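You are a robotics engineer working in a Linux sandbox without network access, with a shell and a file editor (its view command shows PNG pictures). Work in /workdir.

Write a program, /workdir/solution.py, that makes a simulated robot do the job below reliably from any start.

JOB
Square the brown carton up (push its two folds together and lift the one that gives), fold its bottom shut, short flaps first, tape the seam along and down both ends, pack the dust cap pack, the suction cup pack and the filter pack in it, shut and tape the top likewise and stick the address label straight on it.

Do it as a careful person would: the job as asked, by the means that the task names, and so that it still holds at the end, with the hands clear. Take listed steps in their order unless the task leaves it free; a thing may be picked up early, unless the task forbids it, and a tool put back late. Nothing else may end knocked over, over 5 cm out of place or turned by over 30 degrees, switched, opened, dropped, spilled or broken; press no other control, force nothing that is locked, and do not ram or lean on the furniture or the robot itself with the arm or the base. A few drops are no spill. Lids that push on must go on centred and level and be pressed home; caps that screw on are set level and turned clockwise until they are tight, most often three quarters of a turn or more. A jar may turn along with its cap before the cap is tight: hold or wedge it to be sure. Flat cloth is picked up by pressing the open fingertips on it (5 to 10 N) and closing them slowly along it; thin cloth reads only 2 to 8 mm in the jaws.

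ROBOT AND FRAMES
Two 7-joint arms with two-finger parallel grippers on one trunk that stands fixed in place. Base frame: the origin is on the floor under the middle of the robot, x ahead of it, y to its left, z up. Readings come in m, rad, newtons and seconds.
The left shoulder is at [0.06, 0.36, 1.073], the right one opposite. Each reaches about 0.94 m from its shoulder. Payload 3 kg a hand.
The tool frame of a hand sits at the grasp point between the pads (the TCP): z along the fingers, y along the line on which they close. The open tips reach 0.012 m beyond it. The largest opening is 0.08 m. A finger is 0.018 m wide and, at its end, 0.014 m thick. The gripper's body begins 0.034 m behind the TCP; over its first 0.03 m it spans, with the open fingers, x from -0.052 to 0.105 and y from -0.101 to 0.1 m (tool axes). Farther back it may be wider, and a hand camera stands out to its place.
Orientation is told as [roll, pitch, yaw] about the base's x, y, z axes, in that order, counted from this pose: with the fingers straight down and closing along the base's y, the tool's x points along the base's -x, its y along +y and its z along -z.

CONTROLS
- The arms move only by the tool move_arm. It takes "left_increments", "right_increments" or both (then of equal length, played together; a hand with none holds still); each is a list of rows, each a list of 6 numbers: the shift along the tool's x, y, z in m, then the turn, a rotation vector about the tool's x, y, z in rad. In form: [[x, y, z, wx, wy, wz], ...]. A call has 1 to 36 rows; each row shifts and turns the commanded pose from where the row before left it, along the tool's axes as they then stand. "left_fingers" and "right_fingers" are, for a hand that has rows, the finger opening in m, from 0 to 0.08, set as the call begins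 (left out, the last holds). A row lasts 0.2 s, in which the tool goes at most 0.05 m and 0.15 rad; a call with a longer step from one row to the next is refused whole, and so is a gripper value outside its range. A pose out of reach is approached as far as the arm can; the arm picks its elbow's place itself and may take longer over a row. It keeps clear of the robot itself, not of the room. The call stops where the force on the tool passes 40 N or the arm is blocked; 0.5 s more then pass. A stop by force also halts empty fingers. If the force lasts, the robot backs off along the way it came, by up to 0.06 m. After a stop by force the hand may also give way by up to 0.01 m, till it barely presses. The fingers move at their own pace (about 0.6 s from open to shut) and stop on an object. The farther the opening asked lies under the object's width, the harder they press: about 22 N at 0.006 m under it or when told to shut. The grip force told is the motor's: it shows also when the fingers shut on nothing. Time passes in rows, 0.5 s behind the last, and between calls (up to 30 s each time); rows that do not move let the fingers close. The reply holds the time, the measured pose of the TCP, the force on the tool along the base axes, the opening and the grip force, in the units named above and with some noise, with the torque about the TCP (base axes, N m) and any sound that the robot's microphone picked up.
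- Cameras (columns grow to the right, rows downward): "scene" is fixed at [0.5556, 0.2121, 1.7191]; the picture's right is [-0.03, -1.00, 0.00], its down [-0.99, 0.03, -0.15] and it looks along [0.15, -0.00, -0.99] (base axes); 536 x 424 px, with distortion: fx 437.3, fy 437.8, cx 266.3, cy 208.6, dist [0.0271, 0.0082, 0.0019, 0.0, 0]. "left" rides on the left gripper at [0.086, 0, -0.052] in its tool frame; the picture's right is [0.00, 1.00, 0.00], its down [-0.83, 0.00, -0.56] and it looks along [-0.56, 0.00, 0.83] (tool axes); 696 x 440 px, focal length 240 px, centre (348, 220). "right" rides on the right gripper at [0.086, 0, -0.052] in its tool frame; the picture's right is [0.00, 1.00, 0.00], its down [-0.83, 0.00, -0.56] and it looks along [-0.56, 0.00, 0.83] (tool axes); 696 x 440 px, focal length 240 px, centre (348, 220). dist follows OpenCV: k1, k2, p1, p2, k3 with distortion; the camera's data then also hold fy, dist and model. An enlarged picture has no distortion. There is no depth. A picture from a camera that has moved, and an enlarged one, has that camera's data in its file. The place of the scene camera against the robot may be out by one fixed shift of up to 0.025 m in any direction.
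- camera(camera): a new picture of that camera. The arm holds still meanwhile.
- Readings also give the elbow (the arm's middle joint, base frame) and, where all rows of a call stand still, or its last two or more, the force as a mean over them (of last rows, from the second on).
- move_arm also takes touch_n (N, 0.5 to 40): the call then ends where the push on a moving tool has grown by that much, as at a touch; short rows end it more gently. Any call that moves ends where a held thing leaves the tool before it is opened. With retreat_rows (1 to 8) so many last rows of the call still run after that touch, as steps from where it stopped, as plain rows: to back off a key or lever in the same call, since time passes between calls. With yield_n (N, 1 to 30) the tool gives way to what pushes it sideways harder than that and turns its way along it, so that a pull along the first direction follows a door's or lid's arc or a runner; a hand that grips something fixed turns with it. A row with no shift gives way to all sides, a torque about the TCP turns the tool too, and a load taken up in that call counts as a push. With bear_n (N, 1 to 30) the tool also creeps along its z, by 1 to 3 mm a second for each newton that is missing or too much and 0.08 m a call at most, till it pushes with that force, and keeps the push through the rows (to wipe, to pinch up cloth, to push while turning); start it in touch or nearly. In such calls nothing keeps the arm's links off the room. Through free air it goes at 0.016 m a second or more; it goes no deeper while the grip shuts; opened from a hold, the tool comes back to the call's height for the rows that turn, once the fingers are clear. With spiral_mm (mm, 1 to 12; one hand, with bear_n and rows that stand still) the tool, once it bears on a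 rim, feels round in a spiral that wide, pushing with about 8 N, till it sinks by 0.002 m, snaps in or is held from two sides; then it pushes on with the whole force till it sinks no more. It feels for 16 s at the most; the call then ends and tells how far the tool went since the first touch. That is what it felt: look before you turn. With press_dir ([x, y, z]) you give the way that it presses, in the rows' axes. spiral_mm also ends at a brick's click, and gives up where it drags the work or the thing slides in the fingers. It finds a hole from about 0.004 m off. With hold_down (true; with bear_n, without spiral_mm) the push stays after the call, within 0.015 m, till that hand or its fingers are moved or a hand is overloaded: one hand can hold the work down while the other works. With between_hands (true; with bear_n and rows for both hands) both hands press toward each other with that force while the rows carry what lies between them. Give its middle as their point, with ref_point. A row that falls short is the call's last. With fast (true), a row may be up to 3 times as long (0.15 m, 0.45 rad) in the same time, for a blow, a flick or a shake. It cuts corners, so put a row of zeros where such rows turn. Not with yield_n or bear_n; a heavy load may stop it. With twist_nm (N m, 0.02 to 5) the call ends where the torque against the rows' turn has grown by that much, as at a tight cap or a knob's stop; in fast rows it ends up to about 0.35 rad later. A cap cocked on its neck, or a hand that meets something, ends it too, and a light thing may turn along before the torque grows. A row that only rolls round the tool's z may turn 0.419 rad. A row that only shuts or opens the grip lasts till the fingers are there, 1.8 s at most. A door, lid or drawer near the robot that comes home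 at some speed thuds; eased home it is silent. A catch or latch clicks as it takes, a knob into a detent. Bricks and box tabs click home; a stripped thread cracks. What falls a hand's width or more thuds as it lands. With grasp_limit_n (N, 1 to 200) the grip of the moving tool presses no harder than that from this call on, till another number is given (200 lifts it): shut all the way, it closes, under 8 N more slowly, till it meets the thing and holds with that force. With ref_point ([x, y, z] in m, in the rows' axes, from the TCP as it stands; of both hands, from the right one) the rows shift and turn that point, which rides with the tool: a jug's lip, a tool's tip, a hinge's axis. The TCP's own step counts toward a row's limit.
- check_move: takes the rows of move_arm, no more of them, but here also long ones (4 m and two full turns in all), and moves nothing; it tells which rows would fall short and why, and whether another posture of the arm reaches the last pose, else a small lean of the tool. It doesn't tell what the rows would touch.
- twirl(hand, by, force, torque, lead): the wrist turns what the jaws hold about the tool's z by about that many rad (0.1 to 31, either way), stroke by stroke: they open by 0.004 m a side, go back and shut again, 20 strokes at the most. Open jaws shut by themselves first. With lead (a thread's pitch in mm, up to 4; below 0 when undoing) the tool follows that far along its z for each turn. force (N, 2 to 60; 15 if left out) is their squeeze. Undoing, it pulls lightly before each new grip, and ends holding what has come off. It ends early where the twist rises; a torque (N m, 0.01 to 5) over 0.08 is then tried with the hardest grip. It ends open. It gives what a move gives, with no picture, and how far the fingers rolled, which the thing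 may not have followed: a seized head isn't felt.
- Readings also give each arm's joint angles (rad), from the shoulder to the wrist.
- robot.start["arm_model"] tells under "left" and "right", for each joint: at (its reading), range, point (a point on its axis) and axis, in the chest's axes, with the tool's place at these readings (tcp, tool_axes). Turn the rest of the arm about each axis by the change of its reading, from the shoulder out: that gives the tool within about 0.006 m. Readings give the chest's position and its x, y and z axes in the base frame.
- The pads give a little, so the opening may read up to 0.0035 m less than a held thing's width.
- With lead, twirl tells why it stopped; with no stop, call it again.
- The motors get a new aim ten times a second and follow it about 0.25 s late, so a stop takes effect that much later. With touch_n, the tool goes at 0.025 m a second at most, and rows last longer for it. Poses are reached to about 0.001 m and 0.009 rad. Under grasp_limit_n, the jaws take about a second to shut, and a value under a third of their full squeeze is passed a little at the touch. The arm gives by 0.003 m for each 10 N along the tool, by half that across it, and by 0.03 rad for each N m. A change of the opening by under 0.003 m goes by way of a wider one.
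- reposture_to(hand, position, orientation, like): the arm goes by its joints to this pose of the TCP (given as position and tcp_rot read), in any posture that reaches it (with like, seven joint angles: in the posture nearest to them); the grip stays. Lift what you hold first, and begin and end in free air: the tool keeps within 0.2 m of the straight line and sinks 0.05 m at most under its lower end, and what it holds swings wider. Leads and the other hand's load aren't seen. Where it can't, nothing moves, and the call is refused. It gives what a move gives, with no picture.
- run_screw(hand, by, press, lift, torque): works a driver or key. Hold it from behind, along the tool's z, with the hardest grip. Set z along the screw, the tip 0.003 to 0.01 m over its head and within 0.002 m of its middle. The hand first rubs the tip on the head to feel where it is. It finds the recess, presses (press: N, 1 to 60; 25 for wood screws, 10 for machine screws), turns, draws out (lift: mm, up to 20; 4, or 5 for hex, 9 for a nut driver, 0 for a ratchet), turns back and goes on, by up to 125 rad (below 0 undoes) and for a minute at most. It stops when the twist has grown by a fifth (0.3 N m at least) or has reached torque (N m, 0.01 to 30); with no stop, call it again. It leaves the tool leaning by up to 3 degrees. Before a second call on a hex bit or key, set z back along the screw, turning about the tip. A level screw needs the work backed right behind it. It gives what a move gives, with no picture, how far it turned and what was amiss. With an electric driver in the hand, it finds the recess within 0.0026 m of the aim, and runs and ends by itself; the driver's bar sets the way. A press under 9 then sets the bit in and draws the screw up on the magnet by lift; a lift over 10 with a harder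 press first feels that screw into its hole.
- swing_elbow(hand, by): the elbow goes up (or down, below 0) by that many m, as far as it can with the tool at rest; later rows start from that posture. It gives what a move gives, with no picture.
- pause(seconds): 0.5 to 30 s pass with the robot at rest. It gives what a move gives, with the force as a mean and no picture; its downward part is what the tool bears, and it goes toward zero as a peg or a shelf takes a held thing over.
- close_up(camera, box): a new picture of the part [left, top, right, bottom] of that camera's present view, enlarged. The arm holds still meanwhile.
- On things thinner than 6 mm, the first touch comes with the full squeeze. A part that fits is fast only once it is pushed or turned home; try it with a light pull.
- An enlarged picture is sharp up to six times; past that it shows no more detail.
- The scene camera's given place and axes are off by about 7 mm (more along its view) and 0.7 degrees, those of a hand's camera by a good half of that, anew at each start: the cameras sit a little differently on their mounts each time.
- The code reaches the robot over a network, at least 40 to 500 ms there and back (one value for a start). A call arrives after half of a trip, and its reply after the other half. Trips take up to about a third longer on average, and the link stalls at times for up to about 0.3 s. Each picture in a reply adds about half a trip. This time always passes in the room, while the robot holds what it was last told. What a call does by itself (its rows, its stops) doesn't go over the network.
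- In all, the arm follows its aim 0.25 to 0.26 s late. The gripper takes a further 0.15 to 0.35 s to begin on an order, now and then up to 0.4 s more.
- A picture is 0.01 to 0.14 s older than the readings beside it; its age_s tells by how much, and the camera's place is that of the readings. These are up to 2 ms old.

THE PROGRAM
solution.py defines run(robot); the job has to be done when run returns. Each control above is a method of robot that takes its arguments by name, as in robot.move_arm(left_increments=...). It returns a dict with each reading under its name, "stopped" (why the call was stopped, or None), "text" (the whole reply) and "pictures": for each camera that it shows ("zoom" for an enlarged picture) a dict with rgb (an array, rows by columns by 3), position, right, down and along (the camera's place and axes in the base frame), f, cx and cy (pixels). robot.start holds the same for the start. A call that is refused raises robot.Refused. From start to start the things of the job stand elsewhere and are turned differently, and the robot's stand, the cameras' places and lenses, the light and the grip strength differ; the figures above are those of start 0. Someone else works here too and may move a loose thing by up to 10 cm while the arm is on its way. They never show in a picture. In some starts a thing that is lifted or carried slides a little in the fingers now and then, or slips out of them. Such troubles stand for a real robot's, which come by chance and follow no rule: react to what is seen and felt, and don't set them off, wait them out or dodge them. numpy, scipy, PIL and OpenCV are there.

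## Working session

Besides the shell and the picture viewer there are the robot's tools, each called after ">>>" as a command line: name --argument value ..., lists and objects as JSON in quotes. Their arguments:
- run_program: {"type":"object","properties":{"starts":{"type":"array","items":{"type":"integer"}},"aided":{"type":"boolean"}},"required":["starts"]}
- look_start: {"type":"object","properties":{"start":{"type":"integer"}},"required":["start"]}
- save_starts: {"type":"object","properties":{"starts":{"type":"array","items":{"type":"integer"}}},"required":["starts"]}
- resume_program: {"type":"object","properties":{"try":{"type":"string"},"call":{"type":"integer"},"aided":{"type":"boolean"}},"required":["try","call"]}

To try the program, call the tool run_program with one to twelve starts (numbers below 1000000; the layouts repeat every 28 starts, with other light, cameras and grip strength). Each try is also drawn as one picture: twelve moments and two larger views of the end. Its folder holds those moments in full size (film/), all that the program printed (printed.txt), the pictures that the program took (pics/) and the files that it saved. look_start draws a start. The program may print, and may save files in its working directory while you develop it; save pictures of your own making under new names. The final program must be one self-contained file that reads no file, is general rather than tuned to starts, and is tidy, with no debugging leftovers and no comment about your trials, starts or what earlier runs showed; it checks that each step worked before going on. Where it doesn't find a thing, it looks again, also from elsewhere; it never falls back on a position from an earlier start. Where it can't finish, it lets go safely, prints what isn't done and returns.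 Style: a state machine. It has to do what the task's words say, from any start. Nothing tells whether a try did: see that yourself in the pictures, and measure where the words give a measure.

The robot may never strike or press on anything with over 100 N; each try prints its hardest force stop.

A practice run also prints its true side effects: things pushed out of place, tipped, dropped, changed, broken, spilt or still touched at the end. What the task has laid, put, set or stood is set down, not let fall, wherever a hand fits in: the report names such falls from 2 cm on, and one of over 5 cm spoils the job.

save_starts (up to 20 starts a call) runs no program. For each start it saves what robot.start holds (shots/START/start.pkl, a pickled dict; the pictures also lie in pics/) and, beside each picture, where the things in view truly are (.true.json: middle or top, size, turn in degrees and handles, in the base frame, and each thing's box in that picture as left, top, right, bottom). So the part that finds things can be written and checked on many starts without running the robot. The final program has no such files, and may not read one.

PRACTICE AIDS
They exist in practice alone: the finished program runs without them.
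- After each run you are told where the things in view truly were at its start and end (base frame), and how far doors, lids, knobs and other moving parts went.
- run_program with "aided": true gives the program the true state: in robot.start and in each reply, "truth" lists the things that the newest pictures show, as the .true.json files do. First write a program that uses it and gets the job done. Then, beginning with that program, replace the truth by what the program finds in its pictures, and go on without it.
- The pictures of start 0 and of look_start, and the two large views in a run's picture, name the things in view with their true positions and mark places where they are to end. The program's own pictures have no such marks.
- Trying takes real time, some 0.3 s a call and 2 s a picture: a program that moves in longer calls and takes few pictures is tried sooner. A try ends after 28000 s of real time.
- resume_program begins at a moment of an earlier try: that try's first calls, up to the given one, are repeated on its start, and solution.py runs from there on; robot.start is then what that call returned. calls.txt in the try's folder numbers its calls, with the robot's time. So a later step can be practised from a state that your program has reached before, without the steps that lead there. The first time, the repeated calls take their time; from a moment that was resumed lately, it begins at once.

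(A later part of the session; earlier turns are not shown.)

```bash
cd /workdir; cat src/b4_sight.py; cat dev/dv.py dev/dm.py; cat /tmp/st.py
```

```text
# ---------------------------------------------------------------- looking

# Places (x, y, z, yaw) from which the hands see the whole table.
OVERVIEWS = ({'left': (0.6, 0.47, 1.08, 0), 'right': (0.6, 0.03, 1.08, 0)},
             {'left': (0.72, 0.33, 1.08, -80), 'right': (0.66, -0.16, 1.08, 60)},
             {'left': (0.62, 0.68, 1.1, -20), 'right': (0.66, 0.05, 1.1, 165)})
NEAR = (0.11, 0.11, 30)
FINGER = ((-0.002, 0.014), (0.017, 0.014), (-0.002, -0.008), (0.04, -0.034), (0.01, -0.034))


def side_axes(hand, across, toward, slant):
    """A hand at its side of the carton, pointing along `toward` and inward, its camera outside."""
    outward = SIDE[hand] * across
    return axes(toward * sin(slant) - outward * cos(slant), outward)


def apart(one, other):
    return np.linalg.norm((one.middle - other.middle)[:2])


class Sight(Arms):

    def __init__(self, robot):
        super().__init__(robot)
        self.mount = {hand: np.zeros(4) for hand in HANDS}
        self.wood = {hand: np.zeros(3, np.float32) for hand in HANDS}
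        self.table = None

    def view(self, hand, hide_fingers=True):
        """A new picture from that hand, with colours told against the table's and the hands left out."""
        picture = self.call('camera', camera=hand)['pictures'][hand]
        p, R = self.pose(hand)
        view = View(picture['rgb'], vec(*picture['position']) + R @ self.mount[hand][:3],
                    np.column_stack([picture[key] for key in ('right', 'down', 'along')]) @ rot(Z, self.mount[hand][3]),
                    picture['f'], vec(picture['cx'], picture['cy']))
        view.colour -= self.wood[hand]
        for side in (-1, 1) if hide_fingers else ():
            view.hide(p + np.array([(x, side * (self.gap(hand) / 2 + y), z) for x in (-0.013, 0.013) for y, z in FINGER]) @ R.T)
        other = HANDS[hand == 'left']
        for part in np.split(hand_points(self.pose(other), self.gap(other)), [len(BODY)]):
            view.hide(part)
        return view

    def overview(self, places, hands=HANDS):
        self.travel({hand: (vec(*places[hand][:3]), down(places[hand][3])) for hand in hands}, fingers=0.08)
        return [self.view(hand) for hand in hands]

    def calibrate(self, hand):
        """Measures how that hand's camera sits on it."""
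        self.mount[hand] = np.zeros(4)
        for places in OVERVIEWS:
            self.travel({hand: (vec(*places[hand][:3]), down(places[hand][3]))}, fingers=0.08)
            error = mount_error(self.view(hand, False), self.pose(hand))
            if error is not None:
                self.mount[hand] = error
                return
        raise Trouble(f'the {hand} camera does not show its fingers')

    def search(self, what, fit, least, hands=HANDS, seen=()):
        """Tries the views at hand, then looks over the table from one side after another, until the fit is good."""
        for places in (None,) * bool(seen) + OVERVIEWS:
            found, contrast = fit(self.overview(places, hands) if places else seen)
            if contrast > least:
                return found
        raise Trouble(f'the {what} is not to be seen')

    def track(self, what, guess, look, fit, least, hands=HANDS):
        """Looks at a thing from near; follows it if it has been moved, and searches for it if it is gone."""
        for _ in range(4):
            found, contrast = fit(look(guess), guess, NEAR)
            if contrast < least:
                found = self.search(what, lambda views: fit(views, guess, (0.17, 0.22, 50)), 0.7 * least, hands)
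            elif apart(found, guess) < 0.04 and abs(found.yaw - guess.yaw) < 15:
                return found
            guess = found
        raise Trouble(f'the {what} is not to be seen clearly')

    def find_table(self, views):
        def fit(views):
            return locate(views, TABLE_EDGES, (0.55, -0.18, 0), (0.15, 0.15, 0), (0.01, 0.01, 1), 0.003)

        near, right, _ = self.search('table', fit, 0.12, seen=views)
        self.table = Table(near, right, right + TABLE_LENGTH)
        points = grid((near + 0.18, right + 0.5, TABLE), (0.15, 0.45, 0), (0.01, 0.01, 1))
        for hand, view in zip(HANDS, views):
            pixels = view.pixels(points)
            wood = np.median(sample(view.colour, pixels)[sample(view.open, pixels) > 0.99], axis=0) * np.float32([0, 1, 1])
            self.wood[hand] += wood
            view.colour -= wood

    def find_flat(self, guess):
        def look(flat):
            self.travel({'left': (level(flat.middle - 0.1 * X, 1.02), down())}, fingers=0.08)
            return [self.view('left')]

        return self.track('flat carton', guess, look, flat_in, 0.2)

    def look_at(self, carton, hands=HANDS):
        self.travel({hand: (level(carton.hull.at(0, SIDE[hand] * 0.12), TABLE + carton.size[2] + 0.16),
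                            side_axes(hand, carton.across, -Z, 90)) for hand in hands}, fingers=0.08)
        return [self.view(hand) for hand in hands]

    def find_carton(self, guess, hands=HANDS, stances=()):
        """The carton, in the stance of the guess or in whichever of these fits best."""
        def fit(views, near, spans):
            fits = [carton_in(views, Carton(near.middle, near.yaw, stance), spans) for stance in stances or [guess.stance]]
            return max(fits, key=lambda found: found[1])

        return self.track('carton', guess, lambda carton: self.look_at(carton, hands), fit, 0.17, hands)

    def missing_tape(self, carton):
        """The names of the faces on which the tape does not show all along."""
        top, missing = carton.at(up=LONG_CREASE + CARD / 2), []
        views = self.look_at(carton)
        if not all(tape_shows(views, top + along * carton.along, carton.across) for along in np.linspace(-0.1, 0.1, 9)):
            missing.append('seam')
        self.withdraw('right')
        for name, way in (('near end', -1), ('far end', 1)):
            self.travel({'left': (level(carton.at(way * 0.13), top[2] + 0.06), down(carton.yaw - 90 - way * 90))})
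            views = [self.view('left')]
            if not all(tape_shows(views, top + way * (LONG + CARD) / 2 * carton.along - depth * Z, carton.across) for depth in (0.015, 0.035)):
                missing.append(name)
        return missing
import sys, glob, pickle, time, os, inspect, traceback
sys.path.insert(0,'/workdir/dev')
for _f in sorted(glob.glob('/workdir/src/[a-y]*.py')): exec(compile(open(_f).read(),_f,'exec'))
np.set_printoptions(precision=3, suppress=True, linewidth=200)
def true_carton(b):
    T=b.truth; g=lambda *ks: next((np.array(T[k]['centre']) for k in ks if k in T),None)
    f,k,l,r=g('brown carton'),g('brown carton back wall'),g('brown carton left wall'),g('brown carton right wall')
    if abs(l[2]-r[2])<.1: return (l+r)/2,wrap(bearing(l-r),0,180)
    return (f+k+l+r)/4,wrap(bearing(f-k)-90,0,180)
def err(b,t,period=360): return np.r_[(b.middle-t.middle)[:2]*1000,wrap(b.yaw-t.yaw,0,period)]
class Stop(Exception): pass
class Stub:
    def true_flat(s):
        t=s.truth['brown carton inside']; e=heading(t['yaw']); return Block(vec(*t['top'])+0.042*np.cross(Z,e)+0.075*e,t['yaw'],FLAT)
    def true_label(s):
        t=s.truth['address label']; return Block(t['centre'],t['yaw']+90,LABEL)
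    def true_pack(s,name):
        t=s.truth.get(name,dict(centre=(0,0),yaw=0)); return Block(t['centre'],t['yaw'],PACKS[name])
    def true_gun(s):
        t=s.truth.get('red tape gun',dict(centre=(0,0),yaw=0)); return Block(t['centre'],t['yaw'],GUN)
SKIP=('call','move','go','shift','shift_both','<lambda>','wrapped','<genexpr>','<listcomp>','run','play','<module>','view','w')
class Dev(Job,Stub):
    "logs every call and every fit; truth is used for the log only"
    until=None
    def __init__(s, robot):
        super().__init__(robot); s.truth={}; s.n=0; s.note(robot.start); s.ang=''; s.t0=time.time(); s.ref=None
        G=globals()
        for fn in ('flat_in','gun_in','label_in','carton_in','pack_in','handle_in','mount_error','hold_in','tape_shows'):
            G.setdefault('_'+fn,G[fn]); G[fn]=s.logged(fn,G['_'+fn])
        for st in [k for k,v in Job.__dict__.items() if inspect.isfunction(v) and v.__code__.co_argcount==1 and k not in('run','__init__','label_place')]: setattr(s,st,s.state(st))
    def state(s,st):
        f=getattr(s,st)
        def w():
            if st==s.until: raise Stop()
            print('== #%d %s t=%d real=%d'%(s.n,st,s.reply['time_s'],time.time()-s.t0))
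            try: return f()
            except Trouble as e:
                print('TROUBLE #%d'%s.n,st,e); s.troubles.append('#%d %s: %s'%(s.n,st,str(e)[:50])); raise
        return w
    def logged(s,fn,f):
        def w(*a,**k):
            t0=time.process_time(); r=f(*a,**k); dt=time.process_time()-t0
            try:
                if fn=='mount_error': print('FIT',fn,r)
                elif fn=='tape_shows': s.tapes=getattr(s,'tapes','')+'.#'[bool(r)]
                elif fn in('handle_in','hold_in'):
                    h=r if fn=='handle_in' else r[0]; print('FIT #%d'%s.n,fn,h and (h.slide*1000).round(1),h and round(h.angle,1),'' if fn=='handle_in' else round(r[1],2),end=' ')
                    hand='left' if fn=='handle_in' else 'right'; g=s.truth['red tape gun' if hand=='left' else 'address label']; p,R=s.pose(hand); c=R.T@(g['centre']-p)
                    if hand=='left': d=R.T@(g['handles'][0]-p)-c; sig=-math.degrees(math.atan2(d[2],d[0])); print('true',((c-rot(Y,sig)@vec(-.037,.019,.004))*1000).round(1),round(sig,1))
                    else: print('true',c,g['yaw'])
                else:
                    b=r[0]; print('FIT #%d'%s.n,fn,a[1] if fn=='pack_in' else '',len(a[0]),b.middle[:2],round(b.yaw,1),np.round(r[1:],2),'cpu %.1f'%dt,end=' ')
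                    if fn!='pack_in': print('guess',err(b,a[1]).round(0),end=' ')
                    if fn=='carton_in': print(b.stance.top,b.size[2],'skew',round(b.skew,1),end=' ')
                    t={'flat_in':s.true_flat,'gun_in':s.true_gun,'label_in':s.true_label,'pack_in':lambda:s.true_pack(a[1]),'carton_in':lambda:Carton(*true_carton(s),b.stance)}[fn]()
                    print('err',err(b,t,180).round(1))
            except Exception: print()
            return r
        return w
    def note(s,r):
        for t in r.get('truth',[]) or []: s.truth[t['name']]=t
    def where(s): return '>'.join([f.function for f in inspect.stack(0) if f.function not in SKIP and '/src/' in f.filename][:3][::-1])
    def call(s,name,**kw):
        s.n+=1; r=super().call(name,**kw); s.note(r); o=['#%d'%s.n,s.where()]
        if name!='move_arm': o.append(name)
        o+=[f'{k[:5]}={kw[k]:.3g}' for k in ('bear_n','touch_n') if k in kw]
        for h in HANDS:
            if h+'_increments' in kw or abs(s.force(h)).max()>2.5:
                p,F,C=s.pose(h)[0],vec(*s.reply.get(h+'_mean force',s.force(h))),s.carton
                if h=='left' and s.gun_in_hand: p=s.point(h,GUN_HOLD.point(ROLLER)); F=F+4.3*Z
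                if C: p,F=(p-C.middle)@C.axes,F@C.axes
                o.append(h[0].upper()+'(%d %d %d) F(%.1f %.1f %.1f) g%.1f'%(*(p*1000).round(),*F,s.gap(h)*1000))
                if h=='left' and s.gun_in_hand: o.append('T%.2f'%np.dot(s.reply['left_wrist_torque'],C.across))
        if r['stopped'] and 'as was asked' not in r['stopped']: o.append('STOP '+r['stopped'][:70])
        for l in r['text'].split('\n'):
            if 'out of reach' in l: o.append('REACH '+l[l.find('('):][:100])
            if 'heard' in l: o.append(l[:60])
        if name in('reposture_to',) or 'fold_long' in o[1] and 'hold_down' in kw: o.append('qR'+str(vec(*s.reply['right_joint angles']).round(1)))
        a=s.angles()
        if a!=s.ang: o.append('{'+a+'}'); s.ang=a
        print(*o); return r
    def angles(s): return ' '.join('%s=%s'%(''.join(w[0] for w in n.split()[2:]),round(t['now'])) for n,t in sorted(s.truth.items()) if 'now' in t and ('flap' in n or 'left' in n) and abs(t['now'])>1.5)
    def view(s,hand,*a):
        v=super().view(hand,*a)
        pickle.dump(dict(hand=hand,where=s.where(),jpg=cv2.imencode('.png',v.rgb)[1],position=v.position,axes=v.axes,focal=v.focal,centre=v.centre,open=np.packbits(v.open>0),wood=s.wood[hand],truth=dict(s.truth),poses={h:s.pose(h) for h in HANDS},gaps={h:s.gap(h) for h in HANDS},carton=s.carton,gun=s.gun,label=s.label,packs=dict(s.packs),flat=s.flat,table=s.table),open('v%03d.pkl'%s.n,'wb'))
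        return v
    def play(s,until=None):
        s.until=until; s.troubles=[]; out=sys.stdout; sys.stdout=open('log.txt','a',1); crash=''
        try: s.run()
        except Stop: pass
        except Exception: traceback.print_exc(file=sys.stdout); crash='CRASH'
        print('calls',s.n,'real',round(time.time()-s.t0),getattr(s,'tapes','')); sys.stdout=out; print(crash,'done',len(s.done),'calls',s.n,getattr(s,'tapes',''),*s.troubles[:8],sep='; ')
from dv import *
import json, warnings; warnings.simplefilter('ignore')
def mkview(d): return View(d['rgb'],d['position'],d['axes'],d['focal'],d['centre'])
def picview(p): return View(p['rgb'],vec(*p['position']),np.column_stack([p[k] for k in('right','down','along')]),p['f'],vec(p['cx'],p['cy']))
def load(f):
    d=pickle.load(open(f,'rb')); d['views']={k:mkview(v) for k,v in d['views'].items()}; d['f']=f; d['what']=d.get('name'); d['run']=f.split('/')[-2]; d['k']=int(d['run'].split('start')[1]); d['name']=d['run'].replace('_start','s')+'/'+f.split('/')[-1][1:4]; return d
def dumps(tag,pat='0[7-9]*'): return [load(f) for f in sorted(glob.glob('/workdir/runs/%s/d???_%s.pkl'%(pat,tag)))]
def sheet(ims,cols,w,names=None,out='/workdir/view/a.png'):
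    L=[]
    for i,im in enumerate(ims):
        im=np.ascontiguousarray(np.clip(im,0,255).astype(np.uint8)); 
        if im.ndim==2: im=np.dstack([im]*3)
        im=cv2.resize(im,(w,int(im.shape[0]*w/im.shape[1])),interpolation=cv2.INTER_AREA)
        if names: cv2.putText(im,names[i],(4,14),0,0.45,(255,255,0),1)
        L.append(im)
    rows=[]
    for i in range(0,len(L),cols):
        r=L[i:i+cols]; h=max(x.shape[0] for x in r)
        rows.append(np.hstack([np.pad(x,((0,h-x.shape[0]),(0,0),(0,0))) for x in r]+[np.zeros((h,w,3),np.uint8)]*(cols-len(r))))
    cv2.imwrite(out,np.vstack(rows)[:,:,::-1])
def draw(v,E,im=None,col=(0,255,0),gamma=1):
    im=(255*(v.rgb/255.)**gamma).astype(np.uint8) if im is None else im
    for e in E:
        s=v.position-e[0]
        if max(e[3]@s,e[4]@s)>0: cv2.line(im,*[tuple(np.clip(v.pixels(q)*16,-1e5,1e5).round().astype(int).tolist()) for q in e[:2]],col,1,cv2.LINE_AA,4)
    return im
def shots(ks=range(36)):
    for k in ks:
        st=pickle.load(open('/workdir/shots/%d/start.pkl'%k,'rb')); T={}
        for c in ('scene','left','right'):
            j=json.load(open('/workdir/shots/%d/pics/000_%s.true.json'%(k,c)))
            for t in (j if isinstance(j,list) else j.get('things',j.get('truth'))): T[t['name']]=t
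        poses={h:(vec(*st[h+'_position']),Rotation.from_euler('xyz',st[h+'_tcp_rot']).as_matrix()@FINGERS_DOWN) for h in HANDS}
        yield dict(name='sh%d'%k,truth=T,poses=poses,views={h:picview(st['pictures'][h]) for h in HANDS},start=st,k=k)
CAL=pickle.load(open('/workdir/dev/cal.pkl','rb'))
def cal(d,key,h=None):
    h=h or key; v=d['views'][key]
    if d['run']>'080': return v
    e=CAL[d['k'],h]; R=v.axes@CAMERA_AXES.T
    return View(v.rgb,v.position+R@(e[:3]-BIAS),v.axes@rot(Z,e[3]),v.focal,v.centre)
BIAS=vec(0,0,0)
class Tr(Stub):
    def __init__(s,d): s.truth=d['truth']; s.packs={}
def ortho(v,b,z,ha,hb,res=.0005):
    A,B=np.meshgrid(np.arange(-ha,ha,res),np.arange(hb,-hb,-res))
    return sample(v.rgb.astype(np.float32),v.pixels(level(b.middle,z)+A[...,None]*b.along+B[...,None]*b.across))
def ticks(im,ha,hb,res=.0005,step=.02):
    im=np.ascontiguousarray(np.clip(im,0,255).astype(np.uint8))
    for a in np.arange(-.2,.21,step):
        x,y=int(round((a+ha)/res)),int(round((hb-a)/res))
        cv2.putText(im,'%d'%round(a*1000),(x-8,10),0,.3,(0,0,255),1); cv2.putText(im,'%d'%round(a*1000),(0,y+3),0,.3,(0,0,255),1)
        for b in np.arange(-.2,.21,step): cv2.circle(im,(x,int(round((hb-b)/res))),1,(0,255,0),-1)
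    return im
def prep(d,key,h=None,wood=vec(0,.26,.4)):
    h=h or key; v=cal(d,key,h); v.colour=v.colour-wood.astype(np.float32); p,R=d['poses'][h]; g=d['gaps'][h]
    for s in (-1,1): v.hide(p+np.array([(x,s*(g/2+y),z) for x in (-.013,.013) for y,z in ((-.002,.014),(.017,.014),(-.002,-.008),(.04,-.034),(.01,-.034))])@R.T)
    o=[x for x in HANDS if x!=h][0]; P=hand_points(d['poses'][o],d['gaps'][o])
    for part in (P[:len(BODY)],P[len(BODY):]):
        part=part[(part-v.position)@v.axes[:,2]>.03]
        if len(part)>2: v.hide(part)
    return v
def stance(d):
    g=d['guess'].stance
    if isinstance(g,Stance): return g
    n=int(d['name'][-3:]); L=[s for s in (TUBE,UPENDED,UPENDED_SHUT,ON_END,UPRIGHT,UPRIGHT_SHUT) if s[:3]==g]
    return UPRIGHT_WIDE if L[0] is UPRIGHT and n>250 else L[0]

def vw(run,n):
    f=glob.glob('/workdir/runs/%s/v%03d.pkl'%(run.replace('s','_start'),n))[0]; d=pickle.load(open(f,'rb'))
    v=View(cv2.imdecode(d['jpg'],1),d['position'],d['axes'],d['focal'],d['centre']); v.colour-=d['wood']; v.open=np.unpackbits(d['open']).reshape(440,696).astype(np.float32); v.d=d; v.name='%s/%d'%(run,n); return v
def vws(pat,where):
    out=[]
    for f in sorted(glob.glob('/workdir/runs/%s/log.txt'%pat)):
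        for l in open(f):
            w=l.split()
            if len(w)>2 and w[2]=='camera' and re.search(where,w[1]): out.append(vw(f.split('/')[-2].replace('_start','s'),int(w[0][1:])))
    return out
import re,glob,numpy as np
rows=[];P=[]
for f in sorted(glob.glob('runs/083*/log.txt')):
    prev=None;cur=None
    for l in open(f):
        if l.startswith('==') and ' tape ' in l: cur=dict(f=f[14:16],n=l.split()[1],ng=0,fg=0,ns=0,fs=0,snaps=[],low=0);P.append(cur)
        m=re.search(r'^#(\d+) (\S*lay_tape\S*) (?:bear_=(\S+) )?L\((\S+) (\S+) (\S+)\) F\((\S+) (\S+) (\S+)\) g(\S+) T(\S+)',l)
        if not m: continue
        a,c,z,fx,fy,fz,g,T=map(float,m.groups()[3:]); b=m.group(3)
        if 'g0' not in cur: cur['g0']=g
        k='n' if a<0 else 'f'; cur[k+'g']=max(cur[k+'g'],round(g-cur['g0'],1)); cur[k+'s']+='round_edge' in l
        if 'snap' in l: cur['snaps'].append((int(a),int(z)))
        if b and 'roll' in m.group(2) and prev and abs(fx)<1.8 and fz>3 and z>50: rows.append((round(np.hypot(prev[0],prev[1]-4.3),1),round(prev[1]-4.3,1),round(fz-float(b),1),'re' if 'round' in l else 'r'))
        prev=(fx,fz)
for r in sorted(rows):
    if r[0]<3.3 and r[3]=='re': print(r[:3],end=' ')
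print()
for p in P: print(p['f'],p['n'],'near',p['ns'],p['ng'],'far',p['fs'],p['fg'],p['snaps'])
```

```bash
cd /workdir; ls runs | tail -12; grep -h "FIT.*carton_in" runs/083_start29/log.txt | sed -n 1,24p | cut -c1-170; python3 /tmp/st.py | tail -32
```

```text
080_start6
080_start8
081_start3
082_start3
083_start0
083_start29
083_start30
083_start32
083_start35
083_start37
083_start5
083_start8
FIT #89 carton_in  2 [0.632 0.202] 0.1 [0.26] cpu 2.2 guess [-3.  9. -0.] wall 0.2275 skew 2.7 err [ 0.4  0.5 -0.7]
FIT #100 carton_in  2 [0.625 0.19 ] 0.2 [0.3] cpu 2.1 guess [-2.  1.  0.] open 0.247 skew -1.2 err [-1.4  0.9  0.2]
FIT #112 carton_in  2 [0.626 0.19 ] 32.2 [0.31] cpu 2.0 guess [-1.  1.  0.] open 0.247 skew -1.1 err [-1.9 -0.2  0.4]
FIT #139 carton_in  1 [0.633 0.202] 32.4 [0.24] cpu 1.5 guess [ 7. 12.  0.] shut 0.174 skew 2.6 err [-1.3 -1.   0.2]
FIT #189 carton_in  2 [0.63  0.197] 38.5 [0.18] cpu 2.0 guess [-3. -5.  6.] open 0.247 skew 0.6 err [-0.3 -1.   4.3]
FIT #189 carton_in  2 [0.63  0.198] 33.8 [0.26] cpu 1.7 guess [-4. -3.  1.] ajar 0.174 skew 1.4 err [-0.9  0.1 -0.5]
FIT #189 carton_in  2 [0.629 0.198] 34.0 [0.24] cpu 2.3 guess [-4. -4.  2.] shut 0.174 skew 1.4 err [-1.1  0.  -0.2]
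FIT #192 carton_in  2 [0.633 0.238] -4.2 [0.17] cpu 2.4 guess [  4.  40. -38.] open 0.247 skew -3.7 err [  2.8  40.3 -38.4]
FIT #192 carton_in  2 [0.63  0.198] 33.2 [0.26] cpu 2.4 guess [ 0.  0. -1.] ajar 0.174 skew 1.4 err [-0.5  0.3 -1. ]
FIT #192 carton_in  2 [0.63  0.198] 34.5 [0.23] cpu 2.3 guess [0. 0. 1.] shut 0.174 skew 1.0 err [-0.4  0.1  0.3]
FIT #195 carton_in  2 [0.63  0.198] 34.4 [0.26] cpu 2.2 guess [ 0. -0.  1.] ajar 0.174 skew 0.9 err [-0.1  0.1  0.1]
FIT #210 carton_in  1 [0.624 0.201] 36.4 [0.21] cpu 1.4 guess [-6.  3.  2.] shut 0.174 skew 2.4 err [-2.8 -2.2  1.8]
FIT #263 carton_in  2 [0.637 0.237] -2.6 [0.18] cpu 2.1 guess [ 13.  36. -39.] open 0.247 skew -5.6 err [ 12.3  39.3 -39.4]
FIT #263 carton_in  2 [0.625 0.198] 36.5 [0.27] cpu 1.7 guess [ 1. -3.  0.] ajar 0.174 skew 0.8 err [ 0.5  0.3 -0.3]
FIT #263 carton_in  2 [0.625 0.198] 36.8 [0.24] cpu 1.8 guess [ 1. -3.  0.] shut 0.174 skew 0.8 err [ 0.3  0.3 -0. ]
FIT #266 carton_in  2 [0.626 0.197] 40.3 [0.17] cpu 2.4 guess [ 1. -1.  4.] open 0.247 skew 0.3 err [ 1.2 -1.1  3.4]
FIT #266 carton_in  2 [0.625 0.198] 35.9 [0.26] cpu 2.3 guess [-0.  0. -1.] ajar 0.174 skew 1.1 err [ 0.   0.3 -0.9]
FIT #266 carton_in  2 [0.625 0.198] 36.6 [0.24] cpu 2.5 guess [-0. -0.  0.] shut 0.174 skew 1.0 err [ 0.   0.  -0.2]
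FIT #269 carton_in  2 [0.625 0.198] 36.2 [0.26] cpu 2.6 guess [ 0. -0.  0.] ajar 0.174 skew 1.2 err [ 0.2 -0.1 -0.6]
FIT #284 carton_in  1 [0.62  0.203] 36.4 [0.21] cpu 1.5 guess [-5.  5.  0.] shut 0.174 skew 1.8 err [-1.2 -1.3 -0.3]
FIT #330 carton_in  2 [0.613 0.19 ] 43.1 [0.17] cpu 2.7 guess [ -6. -12.   7.] open 0.247 skew 1.2 err [1.3 0.3 1. ]
FIT #330 carton_in  2 [0.613 0.19 ] 41.9 [0.28] cpu 3.2 guess [ -7. -13.   5.] ajar 0.174 skew 1.1 err [ 0.9 -0.1 -0.2]
FIT #330 carton_in  2 [0.613 0.19 ] 42.1 [0.24] cpu 3.0 guess [ -7. -12.   6.] shut 0.174 skew 1.0 err [0.6 0.4 0. ]
FIT #333 carton_in  2 [0.612 0.19 ] 42.6 [0.17] cpu 2.5 guess [-1. -0.  1.] open 0.247 skew 0.7 err [ 0.2 -0.4  0.5]
29 #597 near 6 0 far 8 0.3 [(122, 5)]
29 #671 near 4 0.4 far 6 0.2 [(123, 8)]
29 #741 near 5 0.3 far 7 0.3 [(118, 5)]
30 #197 near 5 0.9 far 7 0.1 [(118, 5)]
30 #281 near 5 0.4 far 6 3.7 [(85, 5)]
30 #363 near 5 0.3 far 7 0.1 [(117, 4)]
30 #435 near 4 1.1 far 7 0.3 [(115, 5)]
30 #519 near 5 1.0 far 4 3.3 [(87, 7)]
30 #600 near 5 1.2 far 4 3.6 [(87, 8)]
30 #681 near 6 0 far 7 0.1 [(118, 4)]
30 #754 near 6 0.9 far 5 3.0 [(90, 8)]
30 #836 near 5 0.2 far 5 4.0 [(89, 9)]
32 #140 near 5 2.0 far 6 0.4 [(115, 6)]
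32 #211 near 5 0.6 far 8 0.3 [(116, 4)]
32 #284 near 5 0.3 far 7 3.1 [(98, 6)]
32 #367 near 5 0.6 far 8 0.6 [(118, 5)]
32 #440 near 6 0.4 far 8 0.9 [(116, 5)]
32 #514 near 6 0.5 far 5 5.4 [(88, 8)]
32 #596 near 5 1.5 far 6 0.7 [(109, 5)]
32 #667 near 6 0.1 far 7 4.3 [(94, 8)]
32 #751 near 5 0.7 far 5 4.5 [(95, 8)]
37 #163 near 5 2.5 far 5 3.8 [(93, 8)]
37 #232 near 6 0.4 far 9 1.2 [(119, 4)]
37 #307 near 5 0.3 far 4 6.7 [(89, 42)]
5/ #184 near 5 0.3 far 7 0.1 [(117, 5)]
8/ #182 near 4 1.1 far 8 0.8 [(114, 4)]
8/ #253 near 5 0.6 far 8 0.4 [(115, 5)]
8/ #355 near 5 0.5 far 7 0.8 [(112, 5)]
8/ #426 near 5 0.3 far 8 1.0 [(114, 5)]
8/ #498 near 5 0.3 far 8 0.9 [(112, 4)]
8/ #583 near 5 0.2 far 7 3.4 [(95, 8)]
8/ #653 near 6 0.3 far 9 0.1 [(116, 2)]
```

```bash
cd /workdir; for s in 0 5 8 29 30 32 35 37; do echo "--- $s"; grep -E "^==|TROUBLE" runs/083_start$s/log.txt | awk '{ if ($1=="==") printf "%s%s ", $3,$2; else printf "\n   [%s]\n", $0 }' | cut -c1-700; echo; done
```

```text
--- 0
survey#0 align_carton#13 align_carton#24 align_carton#34 align_carton#44 align_carton#54 clear_packs#57 clear_packs#65 clear_packs#76 square_carton#79 check_square#114 upend_carton#117 fold_short#126 
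   [TROUBLE #142 fold_short a pose was out of reach]
fold_short#143 
   [TROUBLE #147 fold_short a pose was out of reach]
fold_short#148 
   [TROUBLE #152 fold_short a pose was out of reach]
fold_short#153 
   [TROUBLE #157 fold_short a pose was out of reach]
fold_short#158 
   [TROUBLE #162 fold_short a pose was out of reach]

--- 5
survey#0 align_carton#13 align_carton#24 align_carton#34 align_carton#44 clear_packs#47 clear_packs#61 clear_packs#72 square_carton#75 check_square#112 upend_carton#115 fold_short#123 fold_long#153 fetch_gun#162 tape#184 return_gun#215 check_tape#222 shut_again#225 
   [TROUBLE #232 shut_again a pose was out of reach]
shut_again#233 
   [TROUBLE #241 shut_again reposture_to was refused: it found no way there; nothing moved]
shut_again#242 
   [TROUBLE #249 shut_again a pose was out of reach]
shut_again#250 
   [TROUBLE #257 shut_again a pose was out of reach]
shut_again#258 
   [TROUBLE #265 shut_again a pose was out of reach]

--- 8
survey#0 align_carton#13 align_carton#24 align_carton#35 align_carton#45 align_carton#55 clear_packs#58 clear_packs#69 square_carton#72 check_square#107 upend_carton#110 fold_short#121 fold_long#151 fetch_gun#160 tape#182 return_gun#213 check_tape#219 shut_again#222 fold_long#231 fetch_gun#240 tape#253 return_gun#285 check_tape#292 shut_again#295 fold_long#316 fetch_gun#325 
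   [TROUBLE #336 fetch_gun stopped in row 8 (left hand): the held thing left the tool; the commanded pose is now the measured one]
fetch_gun#339 tape#355 return_gun#386 check_tape#392 shut_again#395 fold_long#404 fetch_gun#413 tape#426 return_gun#458 check_tape#464 shut_again#467 fold_long#476 fetch_gun#485 tape#498 return_gun#530 check_tape#537 shut_again#540 fold_long#561 fetch_gun#570 tape#583 return_gun#613 check_tape#619 shut_again#622 fold_long#631 fetch_gun#640 tape#653 return_gun#687 check_tape#693 shut_again#696 fold_long#717 fetch_gun#726 
   [TROUBLE #737 fetch_gun stopped in row 1 (left hand): the held thing left the tool; the commanded pose is now the measured one]

--- 29
survey#0 align_carton#13 align_carton#23 clear_packs#26 clear_packs#37 clear_packs#48 square_carton#51 check_square#86 upend_carton#89 fold_short#97 fold_long#127 fetch_gun#136 tape#149 return_gun#180 check_tape#186 shut_again#189 fold_long#198 fetch_gun#207 tape#220 return_gun#253 check_tape#260 shut_again#263 fold_long#272 fetch_gun#281 tape#294 return_gun#320 check_tape#327 shut_again#330 fold_long#351 fetch_gun#360 tape#373 return_gun#403 check_tape#409 shut_again#412 fold_long#421 fetch_gun#430 tape#443 return_gun#475 check_tape#482 shut_again#485 fold_long#494 fetch_gun#503 tape#516 return_gun#544 check_tape#551 shut_again#554 fold_long#575 fetch_gun#584 tape#597 return_gun#630 check_t

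--- 30
survey#0 align_carton#13 align_carton#23 align_carton#33 clear_packs#36 clear_packs#47 square_carton#50 check_square#85 upend_carton#88 fold_short#97 
   [TROUBLE #118 fold_short a pose was out of reach]
fold_short#121 
   [TROUBLE #130 fold_short a pose was out of reach]
fold_short#133 
   [TROUBLE #142 fold_short a pose was out of reach]
fold_short#145 
   [TROUBLE #154 fold_short a pose was out of reach]
fold_short#157 fold_long#175 fetch_gun#184 tape#197 return_gun#228 check_tape#235 shut_again#238 fold_long#259 fetch_gun#268 tape#281 return_gun#310 check_tape#317 shut_again#320 fold_long#341 fetch_gun#350 tape#363 return_gun#394 check_tape#401 shut_again#404 fold_long#413 fetch_gun#422 tape#435 return_gun#465 check_tape#472 shut_again#475 fold_long#497 fetch_gun#506 tape#519 return_gun#546 check_tape#553 shut_again#556 fold_long#578 fetch_gun#587 tape#600 return_gun#627 check_tape#634 shut_again#637 fold_long#659 fetch_gun#668 tape#681 return_gun#713 check_tape#720 shut_again#723 fold_long#732 fetch_gun#741 tape#754 return_gun#783 check_tape#790 shut_again#793 fold_long#814 fetch_gun#823 t

--- 32
survey#0 align_carton#13 align_carton#23 clear_packs#26 clear_packs#37 square_carton#40 check_square#75 upend_carton#78 fold_short#88 fold_long#118 fetch_gun#127 tape#140 return_gun#170 check_tape#177 shut_again#180 fold_long#189 fetch_gun#198 tape#211 return_gun#243 check_tape#250 shut_again#253 fold_long#262 fetch_gun#271 tape#284 return_gun#314 check_tape#321 shut_again#324 fold_long#345 fetch_gun#354 tape#367 return_gun#399 check_tape#406 shut_again#409 fold_long#418 fetch_gun#427 tape#440 return_gun#473 check_tape#480 shut_again#483 fold_long#492 fetch_gun#501 tape#514 return_gun#543 check_tape#550 shut_again#553 fold_long#574 fetch_gun#583 tape#596 return_gun#626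 check_tape#633 shut_ag

--- 35
survey#0 align_carton#13 align_carton#23 align_carton#33 align_carton#43 clear_packs#46 
   [TROUBLE #51 clear_packs something is in the way of the fingers]
clear_packs#56 
   [TROUBLE #61 clear_packs something is in the way of the fingers]
clear_packs#66 
   [TROUBLE #71 clear_packs something is in the way of the fingers]
clear_packs#76 clear_packs#87 square_carton#90 check_square#125 upend_carton#128 fold_short#137 
   [TROUBLE #158 fold_short a pose was out of reach]
fold_short#161 
   [TROUBLE #170 fold_short a pose was out of reach]
fold_short#173 
   [TROUBLE #182 fold_short a pose was out of reach]
fold_short#185 
   [TROUBLE #194 fold_short a pose was out of reach]
fold_short#197 
   [TROUBLE #206 fold_short a pose was out of reach]

--- 37
survey#0 align_carton#13 align_carton#25 align_carton#35 clear_packs#38 clear_packs#49 clear_packs#61 square_carton#64 check_square#99 upend_carton#102 fold_short#111 fold_long#141 fetch_gun#150 tape#163 return_gun#191 check_tape#198 shut_again#201 fold_long#210 fetch_gun#219 tape#232 return_gun#266 check_tape#273 shut_again#276 fold_long#285 fetch_gun#294 tape#307 
   [TROUBLE #329 tape the tape gun has been levered round]
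check_tape#339 
   [TROUBLE #363 check_tape the carton is not to be seen clearly]
check_tape#364 
   [TROUBLE #388 check_tape the carton is not to be seen clearly]
check_tape#389 shut_again#392 
   [TROUBLE #417 shut_again a pose was out of reach]
shut_again#418 
   [TROUBLE #437 shut_again a pose was out of reach]
shut_again#438 
   [TROUBLE #465 shut_again the carton is not to be seen clearly]
shut_again#466 fold_short#475 
   [TROUBLE #479 fold_short a pose was out of reach]
fold_short#482 
   [TROUBLE #486 fold_short a pose was out of reach]
fold_short#487 
   [TROUBLE #491 fold_short a pose was out of reach]
fold_short#492 
   [TROUBLE #496 fold_short a pose was out of reach]
fold_short#497 
   [TROUBLE #507 fold_short a pose was out of reach]
```

```bash
cd /workdir; p(){ awk -v a=$2 -v b=$3 '{n=substr($1,2)+0} /^#/ && n>=a && n<=b' runs/083_start$1/log.txt | sed -e 's/tape>lay_tape>//; s/lay_tape>round_edge>/RE /; s/{.*}//' | cut -c1-150; }; p 32 515 543; echo; p 32 368 399
```

```text
#515 tape>lay_tape L(-145 0 6) F(-0.2 0.2 -0.0) g21.6 T0.09 R(49 -13 64) F(-1.7 -1.7 12.9) g49.9
#516 tape>lay_tape L(-130 1 3) F(0.1 0.0 0.5) g21.6 T0.11 R(49 -13 64) F(-1.2 -1.9 12.2) g49.9
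#517 roll bear_=6 L(-126 -2 3) F(-5.3 0.1 0.4) g21.6 T0.70 R(49 -13 64) F(1.4 -1.7 12.4) g49.8 heard: rip
#518 roll bear_=6 L(-126 1 44) F(-5.2 -0.0 -0.1) g21.6 T0.80 R(49 -13 64) F(2.4 -0.4 14.0) g50.0 heard: rip, rip
#519 RE roll bear_=6 L(-122 -1 54) F(-5.6 0.2 3.2) g21.6 T-0.08 R(49 -13 64) F(1.6 -1.3 13.8) g50.0 heard: rip
#520 RE roll bear_=6 L(-120 0 55) F(-4.0 -0.0 4.6) g21.6 T0.01 R(49 -13 64) F(1.0 -1.7 13.4) g49.9
#521 RE roll bear_=6.54 L(-119 -1 56) F(-6.6 0.5 6.0) g21.6 T0.42 R(49 -13 64) F(1.8 -1.6 13.5) g49.9
#522 RE roll bear_=6.28 L(-118 0 57) F(-7.3 -0.0 4.7) g21.6 T0.65 R(49 -13 64) F(1.7 -1.7 13.4) g49.9
#523 RE roll bear_=6 L(-109 2 62) F(-0.6 -0.3 3.1) g21.6 T-0.25 R(49 -13 64) F(0.5 -1.9 13.8) g49.9
#524 RE roll bear_=7.5 L(-102 -1 60) F(-0.2 0.2 10.4) g22.1 T-0.71 R(49 -12 64) F(1.2 -0.9 13.2) g49.9
#525 roll bear_=7.5 L(-97 0 60) F(-0.9 -0.4 9.0) g22.1 T-0.42 R(49 -12 64) F(1.7 -0.6 13.5) g49.9
#526 tape>lay_tape L(-97 -1 61) F(-0.8 -0.6 7.9) g22.1 T-0.44 R(48 -11 81) F(-1.2 0.6 0.4) g50.0 
#527 tape>lay_tape L(-97 0 61) F(-0.9 -0.7 7.4) g22.1 T-0.45 R(47 -76 81) F(-0.2 0.5 -0.3) g50.0
#528 tape>lay_tape L(-97 0 61) F(0.3 -0.7 7.5) g22.1 T-0.53 R(48 -76 65) F(1.6 -0.5 7.5) g49.9
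#529 tape>lay_tape bear_=14 L(-97 0 61) F(-0.0 -0.5 7.5) g22.1 T-0.45 R(48 -77 64) F(-0.7 -0.2 13.5) g50.5
#530 roll bear_=7.5 L(-32 -1 62) F(-1.0 -1.3 8.7) g21.8 T-0.19 R(48 -77 64) F(-0.0 0.5 13.1) g50.4 heard: rip, rip, rip, rip
#531 roll bear_=7.5 L(37 0 62) F(-0.4 0.1 8.5) g21.8 T0.12 R(48 -77 65) F(1.6 -0.9 13.2) g50.1 heard: rip, rip, rip
#532 roll bear_=7.5 L(101 0 63) F(-1.2 -0.0 7.3) g21.8 T0.31 R(48 -77 65) F(0.6 -0.5 14.8) g50.1 heard: rip, rip, rip, rip
#533 RE roll bear_=7.5 L(104 0 62) F(-0.8 0.0 8.1) g21.8 T0.29 R(48 -77 65) F(0.9 -0.5 14.2) g50.1
#534 RE roll bear_=7.31 L(109 0 62) F(-0.5 -0.3 8.7) g21.8 T0.27 R(48 -77 65) F(0.8 -0.9 14.5) g50.1
#535 RE roll bear_=7.23 L(118 1 56) F(3.3 -0.3 3.0) g21.8 T-0.71 R(48 -77 65) F(0.2 -0.9 14.6) g50.0
#536 RE roll bear_=6 L(93 1 45) F(7.9 0.2 0.7) g26.1 T-1.30 R(48 -77 64) F(-3.3 0.0 13.3) g50.5 heard: rip, rip
#537 RE roll bear_=6 L(87 -1 41) F(8.0 1.1 0.1) g26.9 T-1.23 R(48 -77 64) F(-3.4 -0.4 13.6) g50.5 heard: rip
#538 roll bear_=6 L(87 -1 6) F(6.9 0.6 0.7) g27.0 T-1.03 R(48 -77 64) F(-2.0 -0.7 13.9) g50.3
#539 roll bear_=4 L(88 -2 8) F(2.4 0.1 0.9) g25.2 T-0.57 R(48 -77 64) F(-2.4 -0.4 13.3) g50.3 heard: snap
#540 tape>lay_tape L(110 0 5) F(0.5 -0.1 1.2) g22.2 T-0.31 R(48 -77 64) F(-2.3 -0.6 13.2) g50.3
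#541 tape>lay_tape L(48 220 131) F(0.6 -0.3 1.0) g21.7 T-0.09 R(48 -77 64) F(-2.7 -1.3 14.1) g50.3
#542 tape>lay_tape L(49 220 131) F(-0.8 0.2 0.4) g21.7 T-0.09 R(48 -76 77) F(0.8 0.4 0.2) g50.0
#543 tape>lay_tape L(49 220 130) F(0.1 -0.6 0.5) g21.7 T-0.09 R(-34 -120 198) F(-0.4 0.5 -1.1) g50.0

#368 tape>lay_tape L(-147 1 6) F(-0.1 0.1 -0.1) g21.8 T0.13 R(50 -10 64) F(-1.7 -1.9 13.4) g49.8 
#369 tape>lay_tape L(-129 -1 4) F(-0.0 -0.4 1.0) g21.8 T0.11 R(50 -10 64) F(-1.3 -1.2 13.7) g49.8
#370 roll bear_=6 L(-125 -1 1) F(-4.8 0.3 0.5) g21.8 T0.65 R(50 -10 64) F(-0.1 -1.6 13.3) g49.8 heard: rip
#371 roll bear_=6 L(-124 -1 45) F(-5.7 0.6 -0.3) g22.3 T0.77 R(50 -10 65) F(1.1 -0.1 12.6) g49.4 heard: rip, rip
#372 RE roll bear_=6 L(-123 0 50) F(-6.3 -0.0 1.1) g22.3 T0.67 R(50 -10 64) F(2.0 -1.4 13.0) g49.5
#373 RE roll bear_=6 L(-118 0 56) F(-2.9 0.1 2.6) g21.6 T0.06 R(50 -10 64) F(1.5 -1.3 12.9) g49.5 heard: rip
#374 RE roll bear_=6.28 L(-117 -1 57) F(-6.9 -0.2 4.9) g21.6 T0.49 R(50 -11 65) F(1.5 -1.4 13.1) g49.5
#375 RE roll bear_=6.05 L(-111 0 62) F(-4.1 0.1 4.5) g21.6 T-0.18 R(50 -11 65) F(1.8 -1.6 13.2) g49.2
#376 RE roll bear_=6.45 L(-103 2 63) F(-0.2 0.1 6.1) g21.6 T-0.53 R(50 -11 65) F(0.7 -1.8 13.0) g49.2
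#377 roll bear_=7.5 L(-95 -1 60) F(-0.1 0.3 11.2) g22.4 T-0.87 R(50 -10 64) F(1.3 -0.9 12.9) g49.5 heard: rip
#378 tape>lay_tape L(-96 -1 60) F(-0.4 -0.9 9.2) g22.4 T-0.59 R(49 -9 82) F(0.1 0.3 -0.3) g49.8 
#379 tape>lay_tape L(-96 -1 60) F(0.2 0.2 7.8) g22.4 T-0.56 R(49 -74 81) F(-0.5 0.1 -0.7) g49.8
#380 tape>lay_tape L(-95 -1 60) F(-0.6 -0.4 7.3) g22.4 T-0.58 R(49 -74 65) F(1.8 0.1 7.2) g49.5
#381 tape>lay_tape bear_=14 L(-96 -1 60) F(0.2 -0.4 7.9) g22.4 T-0.62 R(50 -75 65) F(-0.9 -0.2 13.0) g49.8
#382 roll bear_=7.5 L(-32 0 63) F(-1.0 0.0 10.3) g22.1 T0.06 R(50 -75 65) F(-0.4 -0.8 13.6) g49.4 heard: rip, rip, rip
#383 roll bear_=7.5 L(38 -1 63) F(-0.7 -0.9 7.9) g22.1 T0.08 R(50 -75 65) F(-0.1 -0.2 12.9) g49.8 heard: rip, rip, rip
#384 roll bear_=7.5 L(102 0 63) F(0.0 -0.5 9.9) g22.1 T0.29 R(50 -75 65) F(-0.6 -0.9 14.1) g49.8 heard: rip, rip, rip, rip
#385 RE roll bear_=7.5 L(106 0 63) F(-0.7 0.0 8.2) g22.1 T0.30 R(50 -75 65) F(0.6 -0.4 13.3) g49.5
#386 RE roll bear_=7.31 L(110 0 63) F(0.5 -0.2 7.2) g22.1 T0.06 R(50 -75 65) F(0.3 -0.2 13.3) g49.6
#387 RE roll bear_=7.01 L(119 2 58) F(3.3 0.2 3.9) g22.1 T-0.69 R(50 -75 65) F(0.1 -0.6 13.3) g49.6
#388 RE roll bear_=6 L(120 1 57) F(7.4 0.4 7.6) g22.1 T-0.26 R(49 -75 65) F(-1.2 -0.9 13.7) g49.8
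#389 RE roll bear_=6 L(121 -1 56) F(3.4 0.7 5.9) g22.1 T0.19 R(49 -75 65) F(-1.2 -1.0 13.7) g49.7
#390 RE roll bear_=6.16 L(126 0 50) F(4.2 -0.1 3.7) g22.1 T-0.50 R(49 -75 65) F(-1.3 -0.9 14.3) g49.8 heard: rip
#391 RE roll bear_=6 L(127 0 43) F(5.1 0.1 0.5) g22.1 T-0.79 R(49 -75 65) F(-2.0 -0.9 14.0) g49.8
#392 RE roll bear_=6 L(120 1 39) F(8.3 0.4 1.0) g22.4 T-0.87 R(49 -74 65) F(-3.5 -0.0 14.4) g50.2
#393 roll bear_=6 L(120 -1 5) F(8.8 0.7 0.3) g22.4 T-0.88 R(49 -74 65) F(-2.7 -0.7 13.2) g50.2 heard: rip
#394 roll bear_=4 L(117 -1 7) F(2.2 0.2 0.3) g22.4 T-0.64 R(49 -74 65) F(-2.4 -0.1 14.2) g49.7
#395 roll bear_=4 L(118 0 5) F(2.6 -0.2 0.5) g22.4 T-0.57 R(49 -74 65) F(-2.2 -0.1 14.0) g49.8 heard: snap
#396 tape>lay_tape L(140 1 4) F(0.3 0.4 0.7) g22.1 T-0.24 R(49 -74 65) F(-2.2 0.5 15.0) g49.8
#397 tape>lay_tape L(49 218 132) F(-0.0 -0.2 0.0) g22.1 T-0.11 R(49 -75 65) F(-2.2 -0.0 14.3) g49.8
#398 tape>lay_tape L(50 219 132) F(0.1 -0.5 0.0) g22.1 T-0.08 R(49 -74 76) F(-0.4 0.7 -0.8) g49.5
#399 tape>lay_tape L(50 219 131) F(-0.1 0.6 0.3) g22.1 T-0.09 R(-38 -119 194) F(0.4 -0.8 0.0) g49.5
```

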